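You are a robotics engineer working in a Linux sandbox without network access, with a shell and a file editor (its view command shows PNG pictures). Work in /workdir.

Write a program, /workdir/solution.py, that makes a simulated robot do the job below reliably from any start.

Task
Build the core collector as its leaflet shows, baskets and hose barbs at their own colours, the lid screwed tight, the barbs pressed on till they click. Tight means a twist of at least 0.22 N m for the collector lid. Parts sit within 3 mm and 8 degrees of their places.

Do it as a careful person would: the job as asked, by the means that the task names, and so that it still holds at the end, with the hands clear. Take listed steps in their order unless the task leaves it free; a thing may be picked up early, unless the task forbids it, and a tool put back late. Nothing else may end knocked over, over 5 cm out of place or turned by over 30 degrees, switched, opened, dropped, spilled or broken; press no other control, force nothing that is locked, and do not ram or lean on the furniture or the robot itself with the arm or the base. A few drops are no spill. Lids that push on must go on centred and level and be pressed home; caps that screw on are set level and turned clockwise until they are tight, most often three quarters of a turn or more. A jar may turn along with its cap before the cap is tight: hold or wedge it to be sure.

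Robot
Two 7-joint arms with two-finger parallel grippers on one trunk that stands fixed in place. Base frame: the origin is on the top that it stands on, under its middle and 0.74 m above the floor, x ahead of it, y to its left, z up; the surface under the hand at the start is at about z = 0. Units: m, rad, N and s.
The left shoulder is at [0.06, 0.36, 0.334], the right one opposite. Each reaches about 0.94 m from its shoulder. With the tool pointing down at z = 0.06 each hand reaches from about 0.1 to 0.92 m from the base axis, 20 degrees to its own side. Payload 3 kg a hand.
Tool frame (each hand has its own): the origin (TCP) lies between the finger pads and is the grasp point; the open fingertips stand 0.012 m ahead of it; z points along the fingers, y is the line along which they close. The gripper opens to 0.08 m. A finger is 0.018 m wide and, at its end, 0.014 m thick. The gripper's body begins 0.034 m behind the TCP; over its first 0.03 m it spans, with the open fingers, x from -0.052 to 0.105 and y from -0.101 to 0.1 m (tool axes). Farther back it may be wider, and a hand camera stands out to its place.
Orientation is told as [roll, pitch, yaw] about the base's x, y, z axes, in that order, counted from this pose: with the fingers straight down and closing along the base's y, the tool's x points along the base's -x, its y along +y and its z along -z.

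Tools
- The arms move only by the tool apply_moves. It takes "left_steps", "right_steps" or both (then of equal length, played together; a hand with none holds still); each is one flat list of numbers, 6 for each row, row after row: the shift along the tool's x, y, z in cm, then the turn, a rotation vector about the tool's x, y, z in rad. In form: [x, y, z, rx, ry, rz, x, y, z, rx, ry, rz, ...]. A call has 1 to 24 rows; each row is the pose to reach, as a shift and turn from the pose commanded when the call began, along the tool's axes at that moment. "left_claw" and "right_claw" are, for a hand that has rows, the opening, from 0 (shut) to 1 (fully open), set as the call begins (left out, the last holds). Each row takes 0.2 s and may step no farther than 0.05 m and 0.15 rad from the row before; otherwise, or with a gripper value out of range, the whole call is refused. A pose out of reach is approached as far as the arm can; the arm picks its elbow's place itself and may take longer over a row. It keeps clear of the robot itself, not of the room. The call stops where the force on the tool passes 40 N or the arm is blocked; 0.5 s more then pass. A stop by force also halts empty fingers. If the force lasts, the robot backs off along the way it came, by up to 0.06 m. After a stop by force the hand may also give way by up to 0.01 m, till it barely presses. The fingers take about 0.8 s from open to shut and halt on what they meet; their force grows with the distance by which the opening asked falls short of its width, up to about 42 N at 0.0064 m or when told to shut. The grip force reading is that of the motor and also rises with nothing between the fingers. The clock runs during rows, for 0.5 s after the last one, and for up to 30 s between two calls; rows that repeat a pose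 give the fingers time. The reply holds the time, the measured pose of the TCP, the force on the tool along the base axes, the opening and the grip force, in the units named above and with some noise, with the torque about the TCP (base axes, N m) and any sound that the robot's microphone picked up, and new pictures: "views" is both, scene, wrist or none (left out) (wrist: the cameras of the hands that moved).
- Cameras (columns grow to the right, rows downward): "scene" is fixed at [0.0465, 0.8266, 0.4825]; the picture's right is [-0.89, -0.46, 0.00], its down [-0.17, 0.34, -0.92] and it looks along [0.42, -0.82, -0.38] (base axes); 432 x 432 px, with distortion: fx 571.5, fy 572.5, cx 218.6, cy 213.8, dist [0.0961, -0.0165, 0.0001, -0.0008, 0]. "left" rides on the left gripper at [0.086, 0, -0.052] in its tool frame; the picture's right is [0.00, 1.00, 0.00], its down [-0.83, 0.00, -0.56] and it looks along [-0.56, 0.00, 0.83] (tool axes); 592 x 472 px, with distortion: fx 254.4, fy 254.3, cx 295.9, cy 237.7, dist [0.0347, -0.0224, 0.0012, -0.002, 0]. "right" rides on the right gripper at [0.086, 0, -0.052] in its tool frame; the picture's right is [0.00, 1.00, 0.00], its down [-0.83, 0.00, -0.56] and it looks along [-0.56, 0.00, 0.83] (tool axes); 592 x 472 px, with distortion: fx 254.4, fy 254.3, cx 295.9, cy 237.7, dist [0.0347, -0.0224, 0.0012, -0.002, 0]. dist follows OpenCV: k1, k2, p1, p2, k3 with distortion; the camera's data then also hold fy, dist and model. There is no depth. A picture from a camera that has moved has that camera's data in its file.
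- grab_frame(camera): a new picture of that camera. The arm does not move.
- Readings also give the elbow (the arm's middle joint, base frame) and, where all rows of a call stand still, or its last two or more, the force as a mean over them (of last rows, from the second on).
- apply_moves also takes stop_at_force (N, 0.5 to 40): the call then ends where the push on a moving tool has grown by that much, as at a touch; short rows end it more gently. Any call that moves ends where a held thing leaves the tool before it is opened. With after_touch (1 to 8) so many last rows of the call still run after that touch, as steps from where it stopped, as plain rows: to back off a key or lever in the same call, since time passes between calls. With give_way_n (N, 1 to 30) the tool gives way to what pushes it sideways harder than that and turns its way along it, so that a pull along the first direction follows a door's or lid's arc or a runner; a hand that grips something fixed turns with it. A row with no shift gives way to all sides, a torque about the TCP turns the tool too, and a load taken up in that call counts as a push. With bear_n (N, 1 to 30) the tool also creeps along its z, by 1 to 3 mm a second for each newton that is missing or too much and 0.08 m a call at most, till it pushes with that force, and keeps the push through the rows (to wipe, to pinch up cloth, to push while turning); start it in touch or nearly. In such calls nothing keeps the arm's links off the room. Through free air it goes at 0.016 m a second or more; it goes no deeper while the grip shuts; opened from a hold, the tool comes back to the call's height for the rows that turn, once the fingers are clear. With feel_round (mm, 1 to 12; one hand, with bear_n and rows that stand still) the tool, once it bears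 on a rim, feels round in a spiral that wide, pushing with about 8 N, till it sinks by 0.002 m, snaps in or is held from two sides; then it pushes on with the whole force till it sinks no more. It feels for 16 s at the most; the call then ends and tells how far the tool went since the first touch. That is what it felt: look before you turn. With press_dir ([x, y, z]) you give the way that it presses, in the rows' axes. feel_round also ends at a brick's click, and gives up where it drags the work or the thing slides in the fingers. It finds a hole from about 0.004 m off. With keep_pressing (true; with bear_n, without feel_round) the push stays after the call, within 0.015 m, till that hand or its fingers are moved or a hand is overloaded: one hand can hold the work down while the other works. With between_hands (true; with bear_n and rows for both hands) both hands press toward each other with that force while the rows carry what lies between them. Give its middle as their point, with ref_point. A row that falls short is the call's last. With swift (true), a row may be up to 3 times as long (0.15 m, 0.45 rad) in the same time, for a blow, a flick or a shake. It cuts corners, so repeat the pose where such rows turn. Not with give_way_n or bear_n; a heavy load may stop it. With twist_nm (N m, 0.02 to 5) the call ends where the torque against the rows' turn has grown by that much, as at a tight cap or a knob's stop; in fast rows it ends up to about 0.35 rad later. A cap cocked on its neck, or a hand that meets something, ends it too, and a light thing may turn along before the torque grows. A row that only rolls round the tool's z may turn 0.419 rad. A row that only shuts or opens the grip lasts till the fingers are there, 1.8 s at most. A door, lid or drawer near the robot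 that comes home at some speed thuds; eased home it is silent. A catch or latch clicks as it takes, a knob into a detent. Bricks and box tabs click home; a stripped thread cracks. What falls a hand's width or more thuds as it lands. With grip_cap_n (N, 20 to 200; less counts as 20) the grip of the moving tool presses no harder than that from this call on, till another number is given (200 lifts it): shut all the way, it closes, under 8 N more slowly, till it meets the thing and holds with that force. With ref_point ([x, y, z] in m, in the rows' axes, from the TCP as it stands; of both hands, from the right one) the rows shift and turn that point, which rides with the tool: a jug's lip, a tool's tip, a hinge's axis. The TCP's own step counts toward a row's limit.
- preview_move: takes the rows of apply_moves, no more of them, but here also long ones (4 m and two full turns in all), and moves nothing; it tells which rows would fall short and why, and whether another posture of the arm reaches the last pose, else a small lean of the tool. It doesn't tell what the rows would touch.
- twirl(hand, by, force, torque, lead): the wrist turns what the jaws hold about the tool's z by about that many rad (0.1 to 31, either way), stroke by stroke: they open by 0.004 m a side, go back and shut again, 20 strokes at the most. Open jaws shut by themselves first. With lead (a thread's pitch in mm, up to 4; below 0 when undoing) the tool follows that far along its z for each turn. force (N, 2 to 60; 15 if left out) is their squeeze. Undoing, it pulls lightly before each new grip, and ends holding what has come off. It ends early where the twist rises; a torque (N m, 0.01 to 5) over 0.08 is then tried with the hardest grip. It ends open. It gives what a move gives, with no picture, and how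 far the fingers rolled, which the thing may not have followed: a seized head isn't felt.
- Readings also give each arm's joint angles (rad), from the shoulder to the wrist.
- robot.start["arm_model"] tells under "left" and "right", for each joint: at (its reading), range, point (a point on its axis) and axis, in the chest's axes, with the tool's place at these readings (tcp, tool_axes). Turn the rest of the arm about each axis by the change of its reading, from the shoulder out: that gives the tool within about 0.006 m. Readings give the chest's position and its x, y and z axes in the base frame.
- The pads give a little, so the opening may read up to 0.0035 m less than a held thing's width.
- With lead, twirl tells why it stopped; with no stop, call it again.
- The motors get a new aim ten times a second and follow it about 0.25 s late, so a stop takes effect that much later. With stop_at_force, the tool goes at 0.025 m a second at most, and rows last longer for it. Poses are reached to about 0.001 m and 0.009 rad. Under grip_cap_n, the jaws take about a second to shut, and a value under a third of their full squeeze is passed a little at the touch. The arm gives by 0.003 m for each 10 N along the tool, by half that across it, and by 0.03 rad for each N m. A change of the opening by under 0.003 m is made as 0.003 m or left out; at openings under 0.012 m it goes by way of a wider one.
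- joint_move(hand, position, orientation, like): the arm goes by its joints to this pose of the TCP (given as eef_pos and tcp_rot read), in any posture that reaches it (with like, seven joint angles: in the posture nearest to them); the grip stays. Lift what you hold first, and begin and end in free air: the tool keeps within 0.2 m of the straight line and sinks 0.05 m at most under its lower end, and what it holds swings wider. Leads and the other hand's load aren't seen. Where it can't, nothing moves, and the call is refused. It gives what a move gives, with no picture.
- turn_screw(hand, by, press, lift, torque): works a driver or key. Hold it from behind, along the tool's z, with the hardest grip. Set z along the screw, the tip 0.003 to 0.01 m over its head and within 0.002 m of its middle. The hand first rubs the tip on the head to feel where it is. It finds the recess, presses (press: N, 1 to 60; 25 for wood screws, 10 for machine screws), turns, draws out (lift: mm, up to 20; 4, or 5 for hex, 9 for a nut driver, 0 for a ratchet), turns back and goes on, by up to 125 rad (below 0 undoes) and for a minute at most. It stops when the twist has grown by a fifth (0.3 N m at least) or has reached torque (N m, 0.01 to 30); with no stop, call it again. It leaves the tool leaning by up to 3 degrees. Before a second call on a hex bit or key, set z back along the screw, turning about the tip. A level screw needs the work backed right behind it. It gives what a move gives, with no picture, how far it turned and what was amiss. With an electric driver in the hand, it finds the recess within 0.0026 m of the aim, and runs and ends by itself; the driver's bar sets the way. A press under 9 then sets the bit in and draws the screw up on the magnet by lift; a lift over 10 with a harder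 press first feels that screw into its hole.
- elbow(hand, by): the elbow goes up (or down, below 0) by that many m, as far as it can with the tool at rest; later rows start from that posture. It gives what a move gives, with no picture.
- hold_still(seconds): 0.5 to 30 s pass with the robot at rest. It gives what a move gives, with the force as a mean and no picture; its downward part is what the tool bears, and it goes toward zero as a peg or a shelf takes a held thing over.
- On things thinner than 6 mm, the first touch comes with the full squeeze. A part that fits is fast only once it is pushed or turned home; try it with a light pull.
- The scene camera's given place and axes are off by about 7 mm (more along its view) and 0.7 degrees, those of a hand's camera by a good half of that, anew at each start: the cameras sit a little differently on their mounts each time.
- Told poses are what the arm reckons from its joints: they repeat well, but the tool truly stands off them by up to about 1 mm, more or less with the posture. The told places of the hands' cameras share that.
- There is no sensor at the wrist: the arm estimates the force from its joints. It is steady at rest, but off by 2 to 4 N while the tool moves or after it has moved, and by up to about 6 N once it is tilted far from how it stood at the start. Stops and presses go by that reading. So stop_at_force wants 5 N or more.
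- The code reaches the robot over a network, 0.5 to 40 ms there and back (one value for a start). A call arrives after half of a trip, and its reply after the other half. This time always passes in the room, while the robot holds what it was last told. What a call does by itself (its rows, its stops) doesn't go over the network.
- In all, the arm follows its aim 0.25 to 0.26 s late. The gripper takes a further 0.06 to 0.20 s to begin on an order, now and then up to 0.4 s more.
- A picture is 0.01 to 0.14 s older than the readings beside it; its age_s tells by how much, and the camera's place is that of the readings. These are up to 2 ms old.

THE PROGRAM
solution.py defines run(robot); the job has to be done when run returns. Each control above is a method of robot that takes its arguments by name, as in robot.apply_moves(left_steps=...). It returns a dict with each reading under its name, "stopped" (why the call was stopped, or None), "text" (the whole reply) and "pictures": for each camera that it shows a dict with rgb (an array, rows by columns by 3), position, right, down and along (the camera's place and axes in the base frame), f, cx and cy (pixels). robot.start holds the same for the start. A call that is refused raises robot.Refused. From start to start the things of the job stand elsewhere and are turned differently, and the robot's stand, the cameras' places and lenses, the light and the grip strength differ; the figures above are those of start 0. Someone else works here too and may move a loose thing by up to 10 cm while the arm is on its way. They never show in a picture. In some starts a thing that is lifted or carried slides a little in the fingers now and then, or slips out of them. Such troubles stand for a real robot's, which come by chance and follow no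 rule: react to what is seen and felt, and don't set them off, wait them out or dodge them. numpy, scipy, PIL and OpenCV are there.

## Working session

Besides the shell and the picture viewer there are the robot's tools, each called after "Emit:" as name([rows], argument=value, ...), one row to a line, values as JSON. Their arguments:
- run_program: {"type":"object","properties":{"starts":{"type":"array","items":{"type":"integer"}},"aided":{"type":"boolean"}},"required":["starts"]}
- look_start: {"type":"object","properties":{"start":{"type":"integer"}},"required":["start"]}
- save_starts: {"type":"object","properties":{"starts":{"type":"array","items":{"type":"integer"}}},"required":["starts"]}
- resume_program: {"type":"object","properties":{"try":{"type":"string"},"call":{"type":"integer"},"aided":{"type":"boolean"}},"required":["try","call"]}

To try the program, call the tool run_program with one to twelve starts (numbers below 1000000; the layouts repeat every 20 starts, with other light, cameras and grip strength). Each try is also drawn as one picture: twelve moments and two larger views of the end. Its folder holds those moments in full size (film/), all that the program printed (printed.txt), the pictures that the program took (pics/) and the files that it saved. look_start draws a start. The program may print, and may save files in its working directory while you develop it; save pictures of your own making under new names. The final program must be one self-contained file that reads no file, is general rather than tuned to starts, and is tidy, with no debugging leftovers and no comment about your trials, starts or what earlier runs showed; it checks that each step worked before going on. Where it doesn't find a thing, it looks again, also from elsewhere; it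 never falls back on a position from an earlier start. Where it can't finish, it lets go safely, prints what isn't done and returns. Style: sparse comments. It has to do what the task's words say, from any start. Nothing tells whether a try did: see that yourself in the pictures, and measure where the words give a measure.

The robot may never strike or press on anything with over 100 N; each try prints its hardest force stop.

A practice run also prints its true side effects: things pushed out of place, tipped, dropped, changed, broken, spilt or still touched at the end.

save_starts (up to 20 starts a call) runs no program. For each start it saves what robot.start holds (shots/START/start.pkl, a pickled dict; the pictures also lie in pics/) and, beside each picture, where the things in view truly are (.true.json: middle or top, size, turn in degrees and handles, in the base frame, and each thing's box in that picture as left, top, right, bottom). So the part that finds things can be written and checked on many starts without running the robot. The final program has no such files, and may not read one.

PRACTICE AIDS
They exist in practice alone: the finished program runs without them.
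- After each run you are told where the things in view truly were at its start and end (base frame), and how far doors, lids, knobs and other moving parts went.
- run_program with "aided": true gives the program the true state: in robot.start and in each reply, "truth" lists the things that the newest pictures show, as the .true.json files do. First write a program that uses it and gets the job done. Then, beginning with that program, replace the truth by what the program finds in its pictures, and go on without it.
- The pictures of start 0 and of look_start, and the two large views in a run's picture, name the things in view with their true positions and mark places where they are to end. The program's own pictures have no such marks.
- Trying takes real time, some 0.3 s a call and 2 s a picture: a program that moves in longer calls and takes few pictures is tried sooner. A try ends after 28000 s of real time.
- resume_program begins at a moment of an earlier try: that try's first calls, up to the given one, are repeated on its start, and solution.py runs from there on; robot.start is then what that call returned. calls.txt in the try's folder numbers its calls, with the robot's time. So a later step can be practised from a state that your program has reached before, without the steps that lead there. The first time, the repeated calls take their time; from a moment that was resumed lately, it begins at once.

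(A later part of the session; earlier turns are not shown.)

View /workdir/v/a.png

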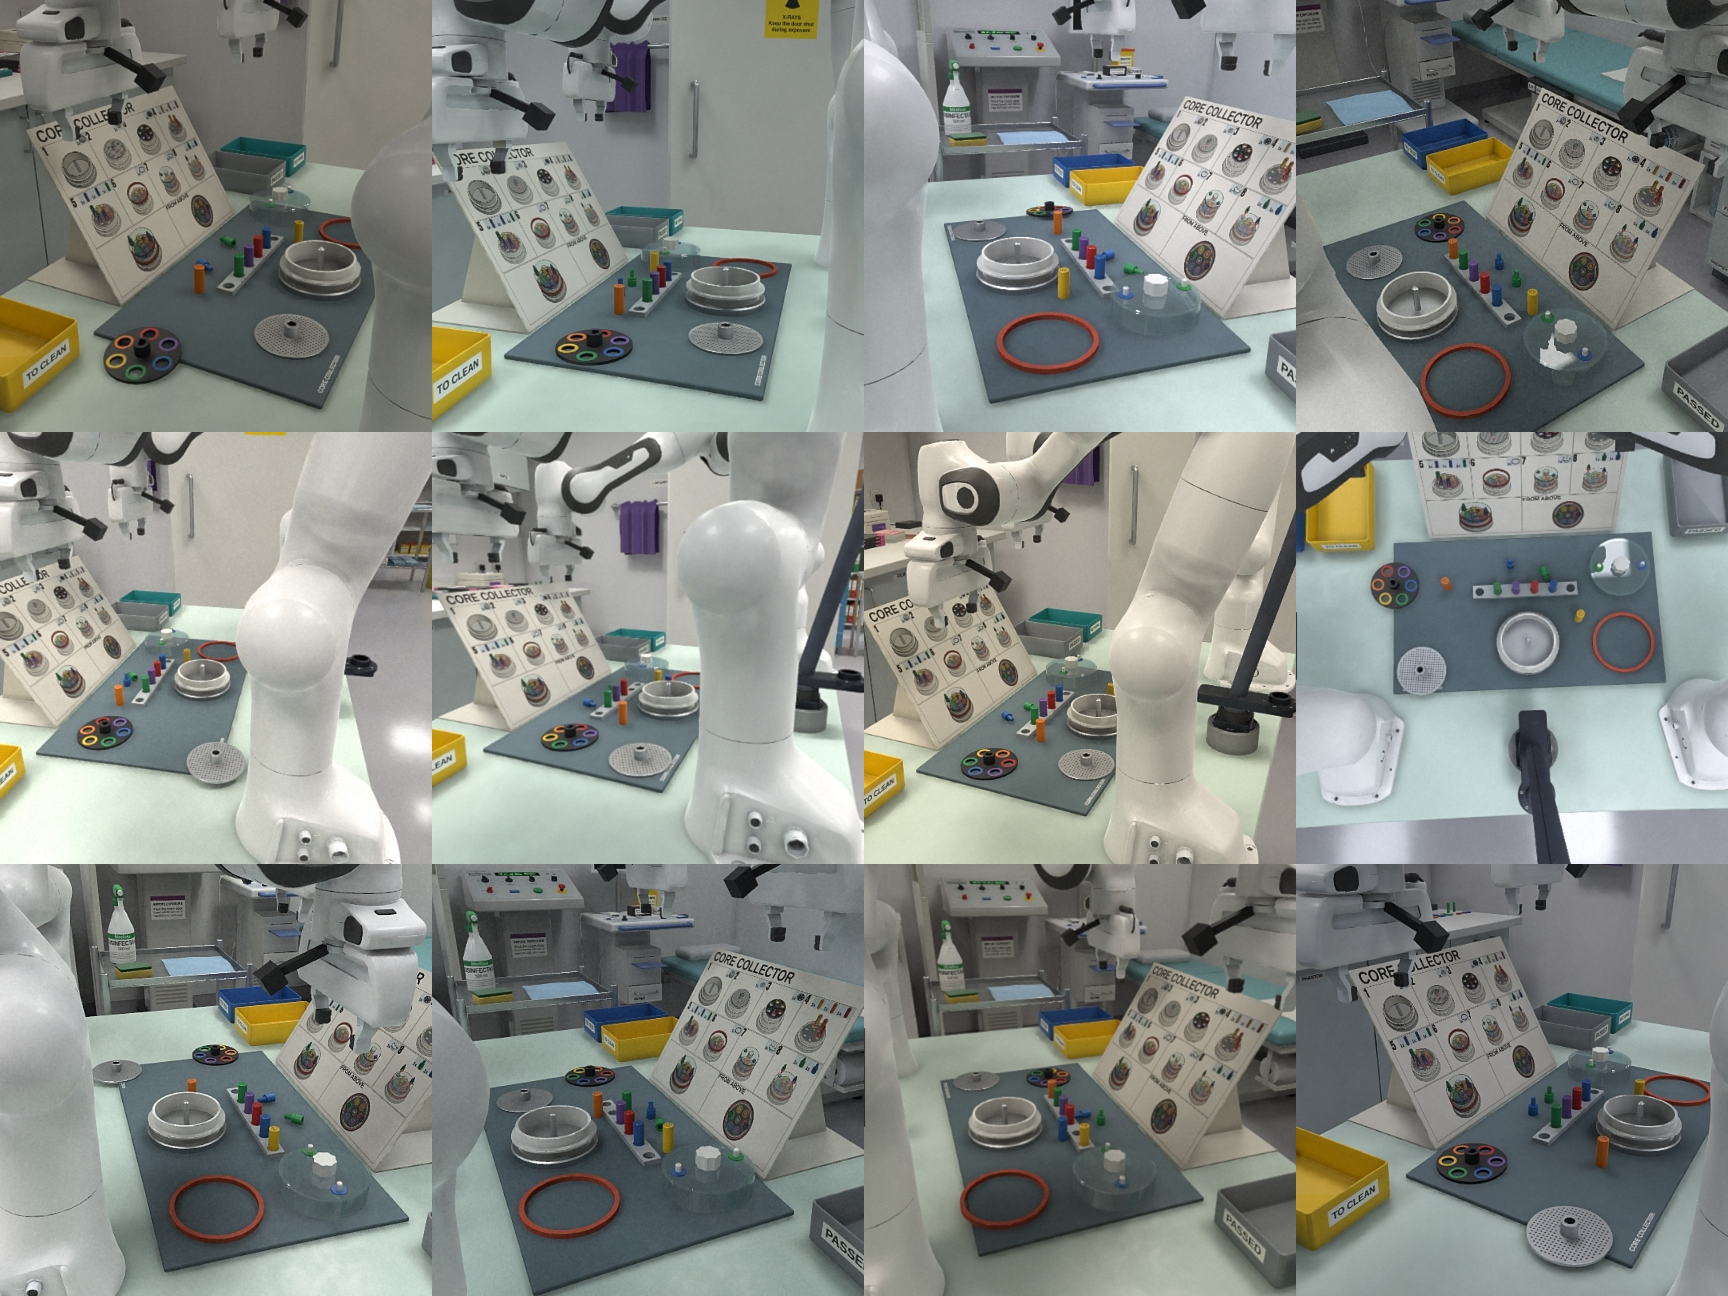

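View /workdir/v/b.png

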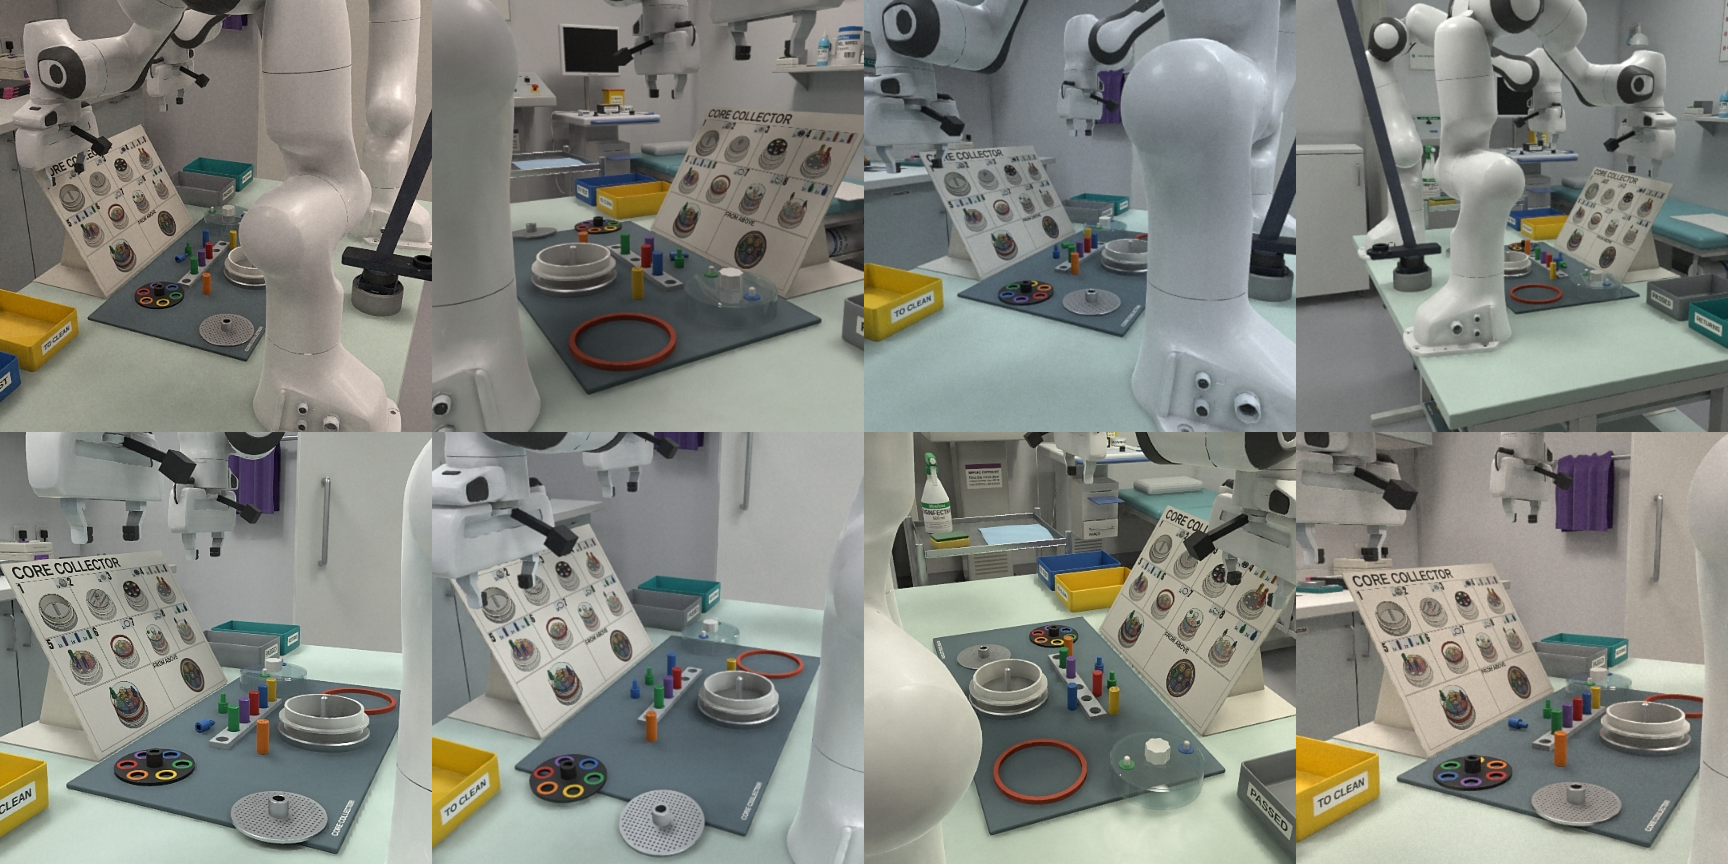

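```bash
cd /workdir; python3 -c "
import json,glob,pickle
for s in range(11,20):
    th={}
    for c in ['scene','left','right']:
        for t in json.load(open(f'shots/{s}/pics/000_{c}.true.json'))['things']:
            th[t['name']]=t
    print('---',s)
    for n in sorted(th):
        t=th[n]
        if 'bin' in n: continue
        print('  %-26s'%n,t['centre'],t['yaw'],t['tilt'],t['foot_top_z'],{k:v for k,v in t.items() if k not in ('name','centre','size','yaw','tilt','foot_top_z','box')} or '')
for s in range(20):
    d=pickle.load(open(f'shots/{s}/start.pkl','rb'))
    p=d['pictures']
    print(s,d['left_eef_pos'],d['left_tcp_rot'],d['right_eef_pos'],d['right_tcp_rot'],d['chest position'],p['scene']['position'],p['left']['f'],p['left']['rgb'].shape,p['right']['f'],p['scene']['f'])
" 
```

```text
--- 11
  basket carousel            [0.448, 0.268, 0.02] -89.0 0 [0.008, 0.031] 
  blue core basket           [0.39, -0.01, 0.031] -90.0 0 [0.008, 0.054] 
  collector lid              [0.425, -0.155, 0.035] -90.0 0 [0.008, 0.062] 
  core collector board       [0.345, 0.05, 0.009] -90.0 0 [0.0, 0.017] 
  core collector leaflet     [0.62, 0.05, 0.133] -90.0 0 [0.0, 0.265] 
  green core basket          [0.39, 0.11, 0.031] -90.0 0 [0.008, 0.054] 
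  orange core basket         [0.284, 0.169, 0.031] 38.0 0 [0.008, 0.054] 
  probe hose barb            [0.45, 0.02, 0.025] -90.0 0 [0.008, 0.041] 
  purple core basket         [0.39, 0.07, 0.031] -90.0 0 [0.008, 0.054] 
  red core basket            [0.39, 0.03, 0.031] -90.0 0 [0.008, 0.054] 
  seal ring                  [0.265, -0.155, 0.012] -90.0 0 [0.008, 0.016] 
  sieve disc                 [0.257, 0.334, 0.019] 2.0 0 [0.008, 0.03] 
  vacuum hose barb           [0.45, 0.08, 0.025] -90.0 0 [0.008, 0.041] 
  yellow core basket         [0.309, -0.063, 0.031] -51.0 0 [0.008, 0.054] 
--- 12
  basket carousel            [0.421, 0.165, 0.02] 10.0 0 [0.008, 0.031] 
  blue core basket           [0.429, -0.085, 0.031] -26.0 0 [0.008, 0.054] 
  collector lid              [0.427, -0.225, 0.035] -176.0 0 [0.008, 0.062] 
  core collector board       [0.345, 0.0, 0.009] -90.0 0 [0.0, 0.017] 
  core collector leaflet     [0.62, 0.0, 0.133] -90.0 0 [0.0, 0.265] 
  green core basket          [0.39, 0.06, 0.031] -90.0 0 [0.008, 0.054] 
  orange core basket         [0.333, 0.117, 0.031] 137.0 0 [0.008, 0.054] 
  probe hose barb            [0.45, -0.03, 0.025] -90.0 0 [0.008, 0.041] 
  purple core basket         [0.39, 0.02, 0.031] -90.0 0 [0.008, 0.054] 
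  red core basket            [0.39, -0.02, 0.031] -90.0 0 [0.008, 0.054] 
  sieve disc                 [0.241, 0.225, 0.019] -48.0 0 [0.008, 0.03] 
  vacuum hose barb           [0.45, 0.003, 0.017] -113.0 90 [0.008, 0.025] 
  yellow core basket         [0.363, -0.102, 0.031] 144.0 0 [0.008, 0.054] 
--- 13
  basket carousel            [0.426, 0.17, 0.02] 174.0 0 [0.008, 0.031] 
  blue core basket           [0.39, -0.16, 0.031] -90.0 0 [0.008, 0.054] 
  collector lid              [0.425, -0.305, 0.035] -90.0 0 [0.008, 0.062] 
  core collector board       [0.345, -0.1, 0.009] -90.0 0 [0.0, 0.017] 
  core collector leaflet     [0.62, -0.1, 0.133] -90.0 0 [0.0, 0.265] 
  green core basket          [0.39, -0.04, 0.031] -90.0 0 [0.008, 0.054] 
  orange core basket         [0.326, 0.003, 0.031] -158.0 0 [0.008, 0.054] 
  probe hose barb            [0.45, -0.13, 0.025] -90.0 0 [0.008, 0.041] 
  purple core basket         [0.419, -0.079, 0.031] -44.0 0 [0.008, 0.054] 
  red core basket            [0.39, -0.12, 0.031] -90.0 0 [0.008, 0.054] 
  seal ring                  [0.251, -0.319, 0.012] -72.0 0 [0.008, 0.016] 
  sieve disc                 [0.287, 0.205, 0.017] -68.0 7 [-0.002, 0.036] 
  vacuum hose barb           [0.468, -0.101, 0.017] -74.0 90 [0.008, 0.025] 
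  yellow core basket         [0.327, -0.211, 0.031] -141.0 0 [0.008, 0.054] 
--- 14
  basket carousel            [0.394, 0.234, 0.02] 171.0 0 [0.008, 0.031] 
  blue core basket           [0.39, -0.06, 0.031] -90.0 0 [0.008, 0.054] 
  collector lid              [0.425, -0.205, 0.035] -90.0 0 [0.008, 0.062] 
  core collector leaflet     [0.62, 0.0, 0.133] -90.0 0 [0.0, 0.265] 
  green core basket          [0.39, 0.06, 0.031] -90.0 0 [0.008, 0.054] 
  orange core basket         [0.359, 0.103, 0.031] 79.0 0 [0.008, 0.054] 
  probe hose barb            [0.463, -0.053, 0.017] -131.0 90 [0.008, 0.025] 
  purple core basket         [0.39, 0.02, 0.031] -90.0 0 [0.008, 0.054] 
  red core basket            [0.39, -0.02, 0.031] -90.0 0 [0.008, 0.054] 
  seal ring                  [0.265, -0.205, 0.012] -90.0 0 [0.008, 0.016] 
  sieve disc                 [0.265, 0.215, 0.019] -90.0 0 [0.008, 0.03] 
  vacuum hose barb           [0.45, 0.03, 0.025] -90.0 0 [0.008, 0.041] 
  yellow core basket         [0.427, -0.098, 0.031] 157.0 0 [0.008, 0.054] 
--- 15
  basket carousel            [0.42, 0.235, 0.02] 90.0 0 [0.008, 0.031] 
  blue core basket           [0.39, -0.06, 0.031] -90.0 0 [0.008, 0.054] 
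  collector lid              [0.418, -0.237, 0.035] -86.0 0 [0.008, 0.062] 
  core collector board       [0.345, 0.0, 0.009] -90.0 0 [0.0, 0.017] 
  core collector leaflet     [0.621, 0.024, 0.133] -90.0 0 [0.0, 0.265] 
  green core basket          [0.39, 0.06, 0.031] -90.0 0 [0.008, 0.054] 
  orange core basket         [0.397, 0.153, 0.031] 62.0 0 [0.008, 0.054] 
  probe hose barb            [0.435, -0.022, 0.017] -93.0 90 [0.008, 0.025] 
  purple core basket         [0.39, 0.02, 0.031] -90.0 0 [0.008, 0.054] 
  red core basket            [0.39, -0.02, 0.031] -90.0 0 [0.008, 0.054] 
  seal ring                  [0.265, -0.205, 0.012] -90.0 0 [0.008, 0.016] 
  sieve disc                 [0.216, 0.261, 0.019] -179.0 0 [0.008, 0.03] 
  vacuum hose barb           [0.45, 0.03, 0.025] -90.0 0 [0.008, 0.041] 
  yellow core basket         [0.362, -0.102, 0.031] -118.0 0 [0.008, 0.054] 
--- 16
  basket carousel            [0.437, 0.208, 0.02] 25.0 0 [0.008, 0.031] 
  blue core basket           [0.39, -0.06, 0.031] -90.0 0 [0.008, 0.054] 
  collector lid              [0.425, -0.205, 0.035] -90.0 0 [0.008, 0.062] 
  core collector board       [0.345, 0.0, 0.009] -90.0 0 [0.0, 0.017] 
  core collector leaflet     [0.62, 0.0, 0.133] -90.0 0 [0.0, 0.265] 
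  green core basket          [0.39, 0.06, 0.031] -90.0 0 [0.008, 0.054] 
  orange core basket         [0.327, 0.102, 0.031] -74.0 0 [0.008, 0.054] 
  probe hose barb            [0.45, -0.03, 0.025] -90.0 0 [0.008, 0.041] 
  purple core basket         [0.39, 0.02, 0.031] -90.0 0 [0.008, 0.054] 
  red core basket            [0.39, -0.02, 0.031] -90.0 0 [0.008, 0.054] 
  seal ring                  [0.258, -0.175, 0.012] 115.0 0 [0.008, 0.016] 
  sieve disc                 [0.248, 0.258, 0.019] -7.0 0 [0.008, 0.03] 
  vacuum hose barb           [0.438, 0.057, 0.017] -110.0 90 [0.008, 0.025] 
  yellow core basket         [0.39, -0.1, 0.031] -90.0 0 [0.008, 0.054] 
--- 17
  basket carousel            [0.425, 0.385, 0.02] 13.0 0 [0.008, 0.031] 
  blue core basket           [0.425, 0.022, 0.031] -149.0 0 [0.008, 0.054] 
  collector lid              [0.412, -0.166, 0.035] 92.0 0 [0.008, 0.062] 
  core collector board       [0.345, 0.1, 0.009] -90.0 0 [0.0, 0.017] 
  core collector leaflet     [0.62, 0.1, 0.133] -90.0 0 [0.0, 0.265] 
  green core basket          [0.39, 0.16, 0.031] -90.0 0 [0.008, 0.054] 
  orange core basket         [0.363, 0.249, 0.031] -40.0 0 [0.008, 0.054] 
  probe hose barb            [0.45, 0.07, 0.025] -90.0 0 [0.008, 0.041] 
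  purple core basket         [0.39, 0.12, 0.031] -90.0 0 [0.008, 0.054] 
  red core basket            [0.39, 0.08, 0.031] -90.0 0 [0.008, 0.054] 
  seal ring                  [0.265, -0.105, 0.012] -90.0 0 [0.008, 0.016] 
  sieve disc                 [0.274, 0.413, 0.017] 2.0 6 [0.0, 0.033] 
  vacuum hose barb           [0.45, 0.13, 0.025] -90.0 0 [0.008, 0.041] 
  yellow core basket         [0.312, 0.003, 0.031] 145.0 0 [0.008, 0.054] 
--- 18
  basket carousel            [0.417, 0.306, 0.02] 144.0 0 [0.008, 0.031] 
  blue core basket           [0.361, 0.031, 0.031] 108.0 0 [0.008, 0.054] 
  collector lid              [0.412, -0.171, 0.035] 2.0 0 [0.008, 0.062] 
  core collector board       [0.345, 0.1, 0.009] -90.0 0 [0.0, 0.017] 
  core collector leaflet     [0.622, 0.106, 0.133] -90.0 0 [0.0, 0.265] 
  green core basket          [0.39, 0.16, 0.031] -90.0 0 [0.008, 0.054] 
  orange core basket         [0.414, 0.202, 0.031] 96.0 0 [0.008, 0.054] 
  probe hose barb            [0.45, 0.07, 0.025] -90.0 0 [0.008, 0.041] 
  purple core basket         [0.39, 0.12, 0.031] -90.0 0 [0.008, 0.054] 
  red core basket            [0.416, 0.056, 0.031] 131.0 0 [0.008, 0.054] 
  seal ring                  [0.265, -0.105, 0.012] -90.0 0 [0.008, 0.016] 
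  sieve disc                 [0.259, 0.263, 0.019] 8.0 0 [0.008, 0.03] 
  vacuum hose barb           [0.45, 0.13, 0.025] -90.0 0 [0.008, 0.041] 
  yellow core basket         [0.421, -0.005, 0.031] -91.0 0 [0.008, 0.054] 
--- 19
  basket carousel            [0.429, 0.236, 0.02] -180.0 0 [0.008, 0.031] 
  blue core basket           [0.39, -0.06, 0.031] -90.0 0 [0.008, 0.054] 
  collector lid              [0.425, -0.205, 0.035] -90.0 0 [0.008, 0.062] 
  core collector leaflet     [0.62, 0.0, 0.133] -90.0 0 [0.0, 0.265] 
  green core basket          [0.39, 0.06, 0.031] -90.0 0 [0.008, 0.054] 
  orange core basket         [0.341, 0.151, 0.031] 106.0 0 [0.008, 0.054] 
  probe hose barb            [0.45, -0.03, 0.025] -90.0 0 [0.008, 0.041] 
  purple core basket         [0.39, 0.02, 0.031] -90.0 0 [0.008, 0.054] 
  red core basket            [0.39, -0.02, 0.031] -90.0 0 [0.008, 0.054] 
  seal ring                  [0.265, -0.205, 0.012] -90.0 0 [0.008, 0.016] 
  sieve disc                 [0.275, 0.249, 0.019] -99.0 0 [0.008, 0.03] 
  vacuum hose barb           [0.465, 0.047, 0.017] 173.0 90 [0.008, 0.025] 
  yellow core basket         [0.39, -0.1, 0.031] -90.0 0 [0.008, 0.054] 
0 [0.5291, 0.2305, 0.2974] [0.0, 0.0, 0.003] [0.4921, -0.1926, 0.3419] [0.0, 0.0, -0.002] [-0.0, 0.0001, 0.3341] [0.0465 0.8266 0.4825] 254.4 (472, 592, 3) 254.4 571.5
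1 [0.5504, 0.276, 0.2524] [0.0, 0.0, 0.0] [0.6201, -0.2325, 0.3217] [0.0, 0.0, 0.0] [0.0001, 0.0001, 0.3341] [0.1308 0.8471 0.3148] 254.4 (472, 592, 3) 254.4 520.6
2 [0.5101, 0.2535, 0.3477] [0.0, 0.0, 0.0] [0.5281, -0.1954, 0.3564] [0.0, 0.0, 0.0] [-0.0, 0.0001, 0.3339] [ 0.1187 -0.7737  0.3913] 254.4 (472, 592, 3) 254.4 528.9
3 [0.6262, 0.2046, 0.351] [0.0, 0.002, 0.0] [0.5366, -0.276, 0.3536] [0.0, 0.0, 0.002] [-0.0002, -0.0001, 0.334] [ 0.0493 -0.6547  0.6403] 254.4 (472, 592, 3) 254.4 528.6
4 [0.4846, 0.2008, 0.3292] [0.0, 0.0, -0.002] [0.4924, -0.1903, 0.3356] [0.0, 0.002, -0.004] [-0.0001, -0.0002, 0.3341] [0.0721 0.805  0.4756] 254.4 (472, 592, 3) 254.4 387.1
5 [0.5463, 0.2839, 0.3383] [0.0, 0.0, 0.0] [0.6433, -0.0906, 0.281] [-0.003, -0.002, 0.005] [-0.0001, -0.0001, 0.3339] [0.0033 0.8216 0.3348] 254.4 (472, 592, 3) 254.4 382.3
6 [0.4666, 0.245, 0.2856] [0.0, 0.002, 0.002] [0.5595, -0.2003, 0.3402] [0.0, 0.002, 0.0] [0.0001, -0.0001, 0.3339] [-0.1346  1.0796  0.5782] 254.4 (472, 592, 3) 254.4 571.5
7 [0.5123, 0.2502, 0.313] [0.0, 0.0, 0.0] [0.5328, -0.1441, 0.3167] [0.0, 0.0, 0.0] [0.0, 0.0001, 0.334] [0.0267 0.0344 1.0171] 254.4 (472, 592, 3) 254.4 473.7
8 [0.5324, 0.1134, 0.3303] [0.0, -0.001, 0.0] [0.4104, -0.3283, 0.2745] [-0.002, 0.0, 0.002] [0.0001, 0.0001, 0.3341] [ 0.1156 -0.859   0.5051] 254.4 (472, 592, 3) 254.4 527.5
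9 [0.5455, 0.2739, 0.3439] [0.0, 0.0, 0.0] [0.5701, -0.1259, 0.3388] [0.0, -0.001, 0.002] [-0.0001, -0.0, 0.3339] [ 0.1188 -0.6877  0.4251] 254.4 (472, 592, 3) 254.4 522.5
10 [0.5474, 0.1187, 0.2684] [-0.002, 0.0, 0.0] [0.5429, -0.3548, 0.3257] [-0.002, -0.002, 0.0] [-0.0001, 0.0001, 0.334] [ 0.1314 -0.857   0.4735] 254.4 (472, 592, 3) 254.4 477.8
11 [0.5392, 0.3386, 0.2796] [0.0, 0.001, 0.008] [0.5556, -0.0727, 0.3415] [0.002, 0.0, -0.002] [-0.0, 0.0001, 0.334] [0.042  0.8228 0.447 ] 254.4 (472, 592, 3) 254.4 533.4
12 [0.5951, 0.2084, 0.2712] [0.0, 0.0, 0.0] [0.6252, -0.2985, 0.3073] [0.0, 0.0, 0.0] [-0.0001, -0.0001, 0.3338] [-0.1184  1.0753  0.6462] 254.4 (472, 592, 3) 254.4 571.5
13 [0.5435, 0.0789, 0.2978] [0.0, 0.0, 0.0] [0.4468, -0.3303, 0.3556] [0.0, 0.0, 0.0] [-0.0, -0.0001, 0.334] [ 0.0037 -0.8446  0.3193] 254.4 (472, 592, 3) 254.4 508.9
14 [0.5688, 0.3048, 0.2533] [0.0, 0.0, 0.0] [0.4885, -0.1829, 0.3066] [0.0, -0.002, 0.001] [-0.0001, -0.0001, 0.3338] [-0.025   0.7922  0.3101] 254.4 (472, 592, 3) 254.4 385.7
15 [0.4789, 0.2021, 0.3515] [0.0, -0.002, 0.0] [0.5425, -0.2308, 0.3133] [0.0, 0.0, 0.0] [0.0001, 0.0001, 0.3339] [-0.3013 -1.448   0.4917] 254.4 (472, 592, 3) 254.4 571.5
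16 [0.4608, 0.2523, 0.3122] [0.0, 0.002, 0.0] [0.5407, -0.1448, 0.2686] [0.0, 0.0, 0.0] [0.0001, -0.0, 0.334] [0.0522 0.8082 0.3246] 254.4 (472, 592, 3) 254.4 571.5
17 [0.5054, 0.3814, 0.2687] [0.0, 0.0, -0.002] [0.5358, -0.002, 0.3539] [0.0, 0.0, 0.002] [-0.0001, 0.0002, 0.3338] [0.0481 0.9104 0.449 ] 254.4 (472, 592, 3) 254.4 542.8
18 [0.4973, 0.3685, 0.3312] [0.0, 0.002, 0.0] [0.5656, -0.1265, 0.2539] [0.0, 0.0, 0.0] [0.0, 0.0, 0.3343] [ 0.1088 -0.6923  0.5047] 254.4 (472, 592, 3) 254.4 540.6
19 [0.5652, 0.3081, 0.298] [0.0, 0.0, 0.0] [0.6155, -0.2388, 0.3597] [0.0, -0.002, 0.0] [-0.0, 0.0001, 0.3339] [0.0289 0.8314 0.3128] 254.4 (472, 592, 3) 254.4 571.5
```

```bash
mkdir -p /workdir/dev && cd /workdir && cat > dev/base0.py <<'EOF'
import math, pickle
import numpy as np
import cv2
from scipy.spatial.transform import Rotation as Rot

R0 = np.diag([-1.0, 1.0, -1.0])


def rpy_to_R(rpy):
    return Rot.from_euler("xyz", rpy).as_matrix() @ R0


def R_to_rpy(R):
    return Rot.from_matrix(R @ R0).as_euler("xyz")


def down(yaw=0.0, pitch=0.0, roll=0.0):
    return Rot.from_euler("z", yaw).as_matrix() @ rpy_to_R([roll, pitch, 0])


class Arm:
    def __init__(self, robot, side):
        self.robot, self.side = robot, side
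        self.read(robot.start)
        self.cp, self.cR = self.p.copy(), self.R.copy()

    def read(self, r):
        s = self.side
        self.last = r
        self.p = np.array(r[s + "_eef_pos"], float)
        self.R = rpy_to_R(r[s + "_tcp_rot"])
        self.f = np.array(r[s + "_ft_force"], float)
        self.m = np.array(r[s + "_moment"], float)
        self.w = r[s + "_width"]
        self.q = np.array(r[s + "_joint angles"], float)

    def rows(self, poses):
        out = []
        for p, R in poses:
            out += list(100 * self.cR.T @ (p - self.cp)) + list(Rot.from_matrix(self.cR.T @ R).as_rotvec())
        return [float(v) for v in out]

    def play(self, poses, claw=None, **kw):
        a = {self.side + "_steps": self.rows(poses)}
        if claw is not None:
            a[self.side + "_claw"] = float(claw)
        r = self.robot.apply_moves(**a, **kw)
        self.read(r)
        if r["stopped"]:
            self.cp, self.cR = self.p.copy(), self.R.copy()
        else:
            self.cp, self.cR = poses[-1][0].copy(), poses[-1][1].copy()
        return r

    def line(self, p, R, step=0.04, turn=0.13):
        p = np.array(p, float)
        rv = Rot.from_matrix(self.cR.T @ R).as_rotvec()
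        n = max(1, int(math.ceil(max(np.linalg.norm(p - self.cp) / step, np.linalg.norm(rv) / turn))))
        return [(self.cp + (p - self.cp) * i / n, self.cR @ Rot.from_rotvec(rv * i / n).as_matrix()) for i in range(1, n + 1)]

    def go(self, p, R=None, claw=None, step=0.04, turn=0.13, hold=0, **kw):
        R = self.cR if R is None else R
        poses = self.line(p, R, step, turn)
        poses += [poses[-1]] * hold
        while poses:
            r = self.play(poses[:24], claw, **kw)
            poses = poses[24:]
            if r["stopped"]:
                break
        return r

    def look(self):
        r = self.robot.grab_frame(camera=self.side)
        return r
EOF
cat > dev/e1.py <<'EOF'

def run(robot):
    L, Rr = Arm(robot, "left"), Arm(robot, "right")
    shots = []
    def snap(a, tag):
        r = a.look()
        shots.append((tag, r))
        print(tag, np.round(a.p,4), np.round(a.p-a.cp,4), np.round(R_to_rpy(a.R),3), a.q, a.f, r.keys() if not shots[:-1] else '')
    L.go([0.35, 0.40, 0.30])
    r = Rr.go([0.40, -0.19, 0.34])
    print(r["text"])
    # leaflet
    Rl = down(0, -0.45)
    for z, x in ((0.20, 0.565), (0.12, 0.52)):
        for y in ((-0.15, -0.05, 0.05, 0.15) if z > 0.15 else (0.15, 0.05, -0.05, -0.15)):
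            Rr.go([x - 0.01, y, z + 0.06], Rl, hold=1)
            snap(Rr, "leaf")
    Rr.go([0.45, -0.1, 0.25], down())
    for p in ([0.30, 0.0, 0.30], [0.27, 0, 0.16], [0.25, 0, 0.10], [0.25,-0.2,0.1], [0.42, -0.24, 0.11], [0.39,0,0.10], [0.43,0,0.09], [0.40,0.2,0.12],[0.25,0.175,0.08]):
        if p[1] > 0.1: L.go([0.35, 0.6, 0.30])
        Rr.go(p, down(), hold=1)
        snap(Rr, "part")
    pickle.dump(shots, open("shots.pkl", "wb"))
EOF
cat dev/base0.py dev/e1.py > solution.py
```

```text
(no output)
```

Emit:
run_program(starts=[0], aided=true)

```text
start 0: the program ran to its end; ended at 38 s after 39 calls; force stops 0; side effects: none; picture: runs/002_start0/film.png
truly, at the start (base frame, m): sieve disc middle [0.255, 0.175, 0.019], turned 149.0 degrees; basket carousel middle [0.42, 0.304, 0.018], turned -71.0 degrees; red core basket middle [0.39, -0.02, 0.031], turned -90.0 degrees; orange core basket middle [0.43, 0.125, 0.031], turned -114.0 degrees; yellow core basket middle [0.347, -0.115, 0.031], turned -74.0 degrees; green core basket middle [0.39, 0.06, 0.031], turned -90.0 degrees; blue core basket middle [0.39, -0.06, 0.031], turned -90.0 degrees; purple core basket middle [0.39, 0.02, 0.031], turned -90.0 degrees; seal ring middle [0.265, -0.205, 0.012], turned -90.0 degrees; collector lid middle [0.434, -0.242, 0.035], turned -94.0 degrees; vacuum hose barb middle [0.455, 0.057, 0.017], turned 159.0 degrees; probe hose barb middle [0.466, -0.05, 0.017], turned -19.0 degrees; core collector leaflet middle [0.62, 0.0, 0.133], turned -90.0 degrees; yellow sorting bin middle [0.6, 0.395, 0.028], turned -90.0 degrees; grey sorting bin middle [0.6, -0.395, 0.028], turned -90.0 degrees; core collector board middle [0.345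, 0.0, 0.009], turned -90.0 degrees
truly, at the end (base frame, m): sieve disc middle [0.255, 0.175, 0.019], turned 149.0 degrees; basket carousel middle [0.42, 0.304, 0.018], turned -71.0 degrees; red core basket middle [0.39, -0.02, 0.031], turned -90.0 degrees; orange core basket middle [0.43, 0.125, 0.031], turned -114.0 degrees; yellow core basket middle [0.347, -0.115, 0.031], turned -74.0 degrees; green core basket middle [0.39, 0.06, 0.031], turned -90.0 degrees; blue core basket middle [0.39, -0.06, 0.031], turned -90.0 degrees; purple core basket middle [0.39, 0.02, 0.031], turned -90.0 degrees; collector lid middle [0.434, -0.242, 0.035], turned -94.0 degrees; vacuum hose barb middle [0.455, 0.057, 0.017], turned 159.0 degrees; probe hose barb middle [0.466, -0.05, 0.017], turned -19.0 degrees; collector cup middle [0.27, 0.0, 0.038], turned -90.0 degrees; core collector board middle [0.345, 0.0, 0.009], turned -90.0 degrees; blue sorting bin middle [0.6, 0.55, 0.028], turned -90.0 degrees; yellow sorting bin middle [0.6, 0.395, 0.028], turned -90.0 degrees
.003 -0.449 -0.   ] [ 0.045 -0.061  0.347  2.478 -0.459  0.333  0.803] [-1.8 -0.3 -0.3] dict_keys(['stopped', 'text', 'taken', 'truth', 'pictures'])
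leaf [ 0.555  -0.0495  0.2602] [0.     0.0005 0.0002] [ 0.004 -0.45   0.   ] [ 0.134  0.082  0.438  2.286 -0.625  0.468  1.082] [-0.4 -0.4  0.6] 
leaf [0.5549 0.0502 0.2606] [-0.0001  0.0002  0.0006] [ 0.004 -0.45   0.   ] [ 0.279  0.265  0.468  2.037 -0.726  0.635  1.257] [ 0.1 -0.3  0.9] 
leaf [0.5539 0.1501 0.2599] [-0.0011  0.0001 -0.0001] [ 0.004 -0.45   0.   ] [ 0.454  0.48   0.463  1.726 -0.778  0.812  1.342] [-0.2 -0.9  0.8] 
leaf [0.5096 0.1501 0.1803] [-0.0004  0.0001  0.0003] [ 0.004 -0.452 -0.002] [ 0.525  0.518  0.401  1.861 -0.913  0.688  1.545] [-0.5  0.1  0.7] 
leaf [0.5096 0.0498 0.1802] [-0.0004 -0.0002  0.0002] [ 0.004 -0.45  -0.002] [ 0.398  0.323  0.361  2.159 -0.932  0.508  1.517] [-1.1  0.5  0.7] 
leaf [ 0.5098 -0.0505  0.1805] [-0.0002 -0.0005  0.0005] [ 0.005 -0.452 -0.002] [ 0.278  0.162  0.293  2.393 -0.962  0.339  1.436] [-0.6  0.3  0.4] 
leaf [ 0.5101 -0.1502  0.1796] [ 0.0001 -0.0002 -0.0004] [ 0.005 -0.452  0.   ] [ 0.157  0.045  0.194  2.567 -1.005  0.183  1.311] [ 0.7  0.1 -0.6] 
part [ 0.3001 -0.0011  0.2996] [ 0.0001 -0.0011 -0.0004] [ 0.004 -0.004  0.005] [ 0.45  -0.358  0.513  2.492  0.209  0.97   0.813] [-0.1  0.4 -0.8] 
part [ 0.2698 -0.0003  0.1598] [-0.0002 -0.0003 -0.0002] [ 0.004 -0.002  0.005] [ 0.424 -0.084  0.634  2.674  0.096  0.534  0.969] [ 0.1 -0.2  1.2] 
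part [ 0.2498 -0.0004  0.1001] [-0.0002 -0.0004  0.0001] [ 0.    -0.002  0.002] [ 0.433  0.117  0.611  2.702 -0.202  0.349  1.229] [0.4 0.2 0.8] 
part [ 0.2513 -0.1894  0.0999] [ 0.0013  0.0106 -0.0001] [-0.002  0.003  0.002] [-0.278 -1.225  1.611  3.032  1.567  1.225 -0.161] [ 0.6 -0.6  0.5] 
part [ 0.3539 -0.2132  0.1058] [-0.0661  0.0268 -0.0042] [-0.004  0.003  0.002] [-0.815 -1.084  1.614  2.815  1.438  1.1   -0.447] [ 0.4 -1.2  0.5] 
part [0.323  0.0264 0.0956] [-0.067   0.0264 -0.0044] [-0.004  0.003  0.002] [-0.796 -0.876  1.859  2.398  1.213  0.906  0.176] [0.4 0.  0.1] 
part [0.3635 0.026  0.0852] [-0.0665  0.026  -0.0048] [-0.004  0.003  0.002] [-0.948 -0.911  1.916  2.316  1.222  0.916  0.117] [-0.6  1.3 -0.5] 
part [0.333  0.2264 0.1153] [-0.067   0.0264 -0.0047] [-0.004  0.003  0.002] [-1.157 -0.925  2.142  1.77   0.925  1.004  0.606] [ 0.5 -0.7  1.5] 
part [0.183  0.2011 0.0746] [-0.067   0.0261 -0.0054] [-0.002  0.003  0.   ] [-1.241 -0.578  2.613  2.096  0.518  0.599  1.004] [ 0.1 -0.6 -0.2]
```

```bash
cd /workdir; ls runs/002_start0 runs/002_start0/pics | head -80; head -c 2500 runs/002_start0/printed.txt; cat runs/002_start0/calls.txt | cut -c1-250 | tail -20
```

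```text
runs/002_start0:
calls.txt
film
film.png
pics
printed.txt
shots.pkl
solution.py

runs/002_start0/pics:
000_left.json
000_left.png
000_right.json
000_right.png
000_scene.json
000_scene.png
004_right.json
004_right.png
007_right.json
007_right.png
009_right.json
009_right.png
011_right.json
011_right.png
013_right.json
013_right.png
016_right.json
016_right.png
018_right.json
018_right.png
020_right.json
020_right.png
024_right.json
024_right.png
026_right.json
026_right.png
028_right.json
028_right.png
031_right.json
031_right.png
033_right.json
033_right.png
035_right.json
035_right.png
038_right.json
038_right.png
041_right.json
041_right.png
045_right.json
045_right.png
t: 3.1
left_eef_pos: [0.3498, 0.3993, 0.2999]
left_tcp_rot: [-0.002, 0.002, 0.002]
left_ft_force: [-0.8, 0.6, 0.2]
left_moment: [-0.19, -0.14, 0.0]
left_width: 0.0801
left_grasp_force: 0.0
left_joint angles: [-0.009, -0.824, -0.127, 2.866, -0.101, 1.1, -0.047]
left_elbow: [-0.1159, 0.3689, 0.6091]
right_eef_pos: [0.3999, -0.1905, 0.3399]
right_tcp_rot: [0.0, -0.003, -0.002]
right_ft_force: [0.0, 0.4, -0.3]
right_moment: [-0.09, -0.01, -0.02]
right_width: 0.0801
right_grasp_force: 0.1
right_joint angles: [0.276, -0.536, 0.173, 2.573, 0.098, 1.098, 0.382]
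right_elbow: [-0.0321, -0.3711, 0.647]
right joints allow a turn about the tool's z of: [2.269, -5.061]
chest position: [-0.0, 0.0001, 0.3341]
chest axes: [[1.0, -0.0001, 0.0], [0.0001, 1.0, 0.0], [0.0, 0.0, 1.0]]
leaf [ 0.555  -0.1495  0.2598] [ 0.      0.0005 -0.0002] [ 0.003 -0.449 -0.   ] [ 0.045 -0.061  0.347  2.478 -0.459  0.333  0.803] [-1.8 -0.3 -0.3] dict_keys(['stopped', 'text', 'taken', 'truth', 'pictures'])
leaf [ 0.555  -0.0495  0.2602] [0.     0.0005 0.0002] [ 0.004 -0.45   0.   ] [ 0.134  0.082  0.438  2.286 -0.625  0.468  1.082] [-0.4 -0.4  0.6] 
leaf [0.5549 0.0502 0.2606] [-0.0001  0.0002  0.0006] [ 0.004 -0.45   0.   ] [ 0.279  0.265  0.468  2.037 -0.726  0.635  1.257] [ 0.1 -0.3  0.9] 
leaf [0.5539 0.1501 0.2599] [-0.0011  0.0001 -0.0001] [ 0.004 -0.45   0.   ] [ 0.454  0.48   0.463  1.726 -0.778  0.812  1.342] [-0.2 -0.9  0.8] 
leaf [0.5096 0.1501 0.1803] [-0.0004  0.0001  0.0003] [ 0.004 -0.452 -0.002] [ 0.525  0.518  0.401  1.861 -0.913  0.688  1.545] [-0.5  0.1  0.7] 
leaf [0.5096 0.0498 0.1802] [-0.0004 -0.0002  0.0002] [ 0.004 -0.45  -0.002] [ 0.398  0.323  0.361  2.159 -0.932  0.508  1.517] [-1.1  0.5  0.7] 
leaf [ 0.5098 -0.0505  0.1805] [-0.0002 -0.0005  0.0005] [ 0.005 -0.452 -0.002] [ 0.278  0.162  0.293  2.393 -0.962  0.339  1.436] [-0.6  0.3  0.4] 
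leaf [ 0.5101 -0.1502  0.1796] [ 0.0001 -0.0002 -0.0004] [ 0.005 -0.452  0.   ] [ 0.157  0.045  0.194  2.567 -1.005  0.183  1.311] [ 0.7  0.1 -0.6] 
part [ 0.3001 -0.0011  0.2996] [ 0.0001 -0.0011 -0.0004] [ 0.004 -0.004  0.005] [ 0.45  -0.358  0.513  2.492  0.209  0.97   0.813] [-0.1  0.4 -0.8] 
part [ 0.2698 -0.0003  0.1598] [-0.0002 -0.0003 -0.0002] [ 0.004 -0.002  0.005] [ 0.424 -0.084  0.634  2.674  0.096  0.534  0.969] [ 0.1 -0.2  1.2] 
part [ 0.2498 -0.0004  0.1001] [-0.0002 -0.0004  0.0001] [ 0.    -0.002  0.002] [ 0.433  0.117  0.611  2.702 -0.202  0.349  1.229] [0.4 0.2 0.8] 
part [ 0.2513 -0.1894  0.0999] [ 0.0013  0.0120 18.8 s apply_moves
21 18.8 s grab_frame
22 21.1 s apply_moves
23 21.2 s grab_frame
24 22.3 s apply_moves
25 22.3 s grab_frame
26 25.7 s apply_moves
27 25.7 s grab_frame
28 27.4 s apply_moves
29 27.4 s grab_frame
30 29.6 s apply_moves
31 29.6 s grab_frame
32 30.8 s apply_moves
33 30.8 s grab_frame
34 32.4 s apply_moves
35 34.3 s apply_moves
36 34.3 s grab_frame
37 35.1 s apply_moves
38 37.5 s apply_moves
39 37.6 s grab_frame
```

```bash
cd /workdir; python3 -c "
import cv2,numpy as np
def g(n): return cv2.rotate(cv2.imread(f'runs/002_start0/pics/{n:03d}_right.png'),cv2.ROTATE_180)
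cv2.imwrite('v/a.png',cv2.resize(np.hstack([g(11),g(7)]),None,fx=1.6,fy=1.6,interpolation=cv2.INTER_CUBIC))
cv2.imwrite('v/b.png',cv2.resize(np.hstack([g(16),g(18)]),None,fx=1.6,fy=1.6,interpolation=cv2.INTER_CUBIC))
cv2.imwrite('v/c.png',cv2.resize(np.vstack([np.hstack([g(24),g(26)]),np.hstack([g(28),g(31)])]),None,fx=1.5,fy=1.5,interpolation=cv2.INTER_CUBIC))
"
```

```text
(no output)
```

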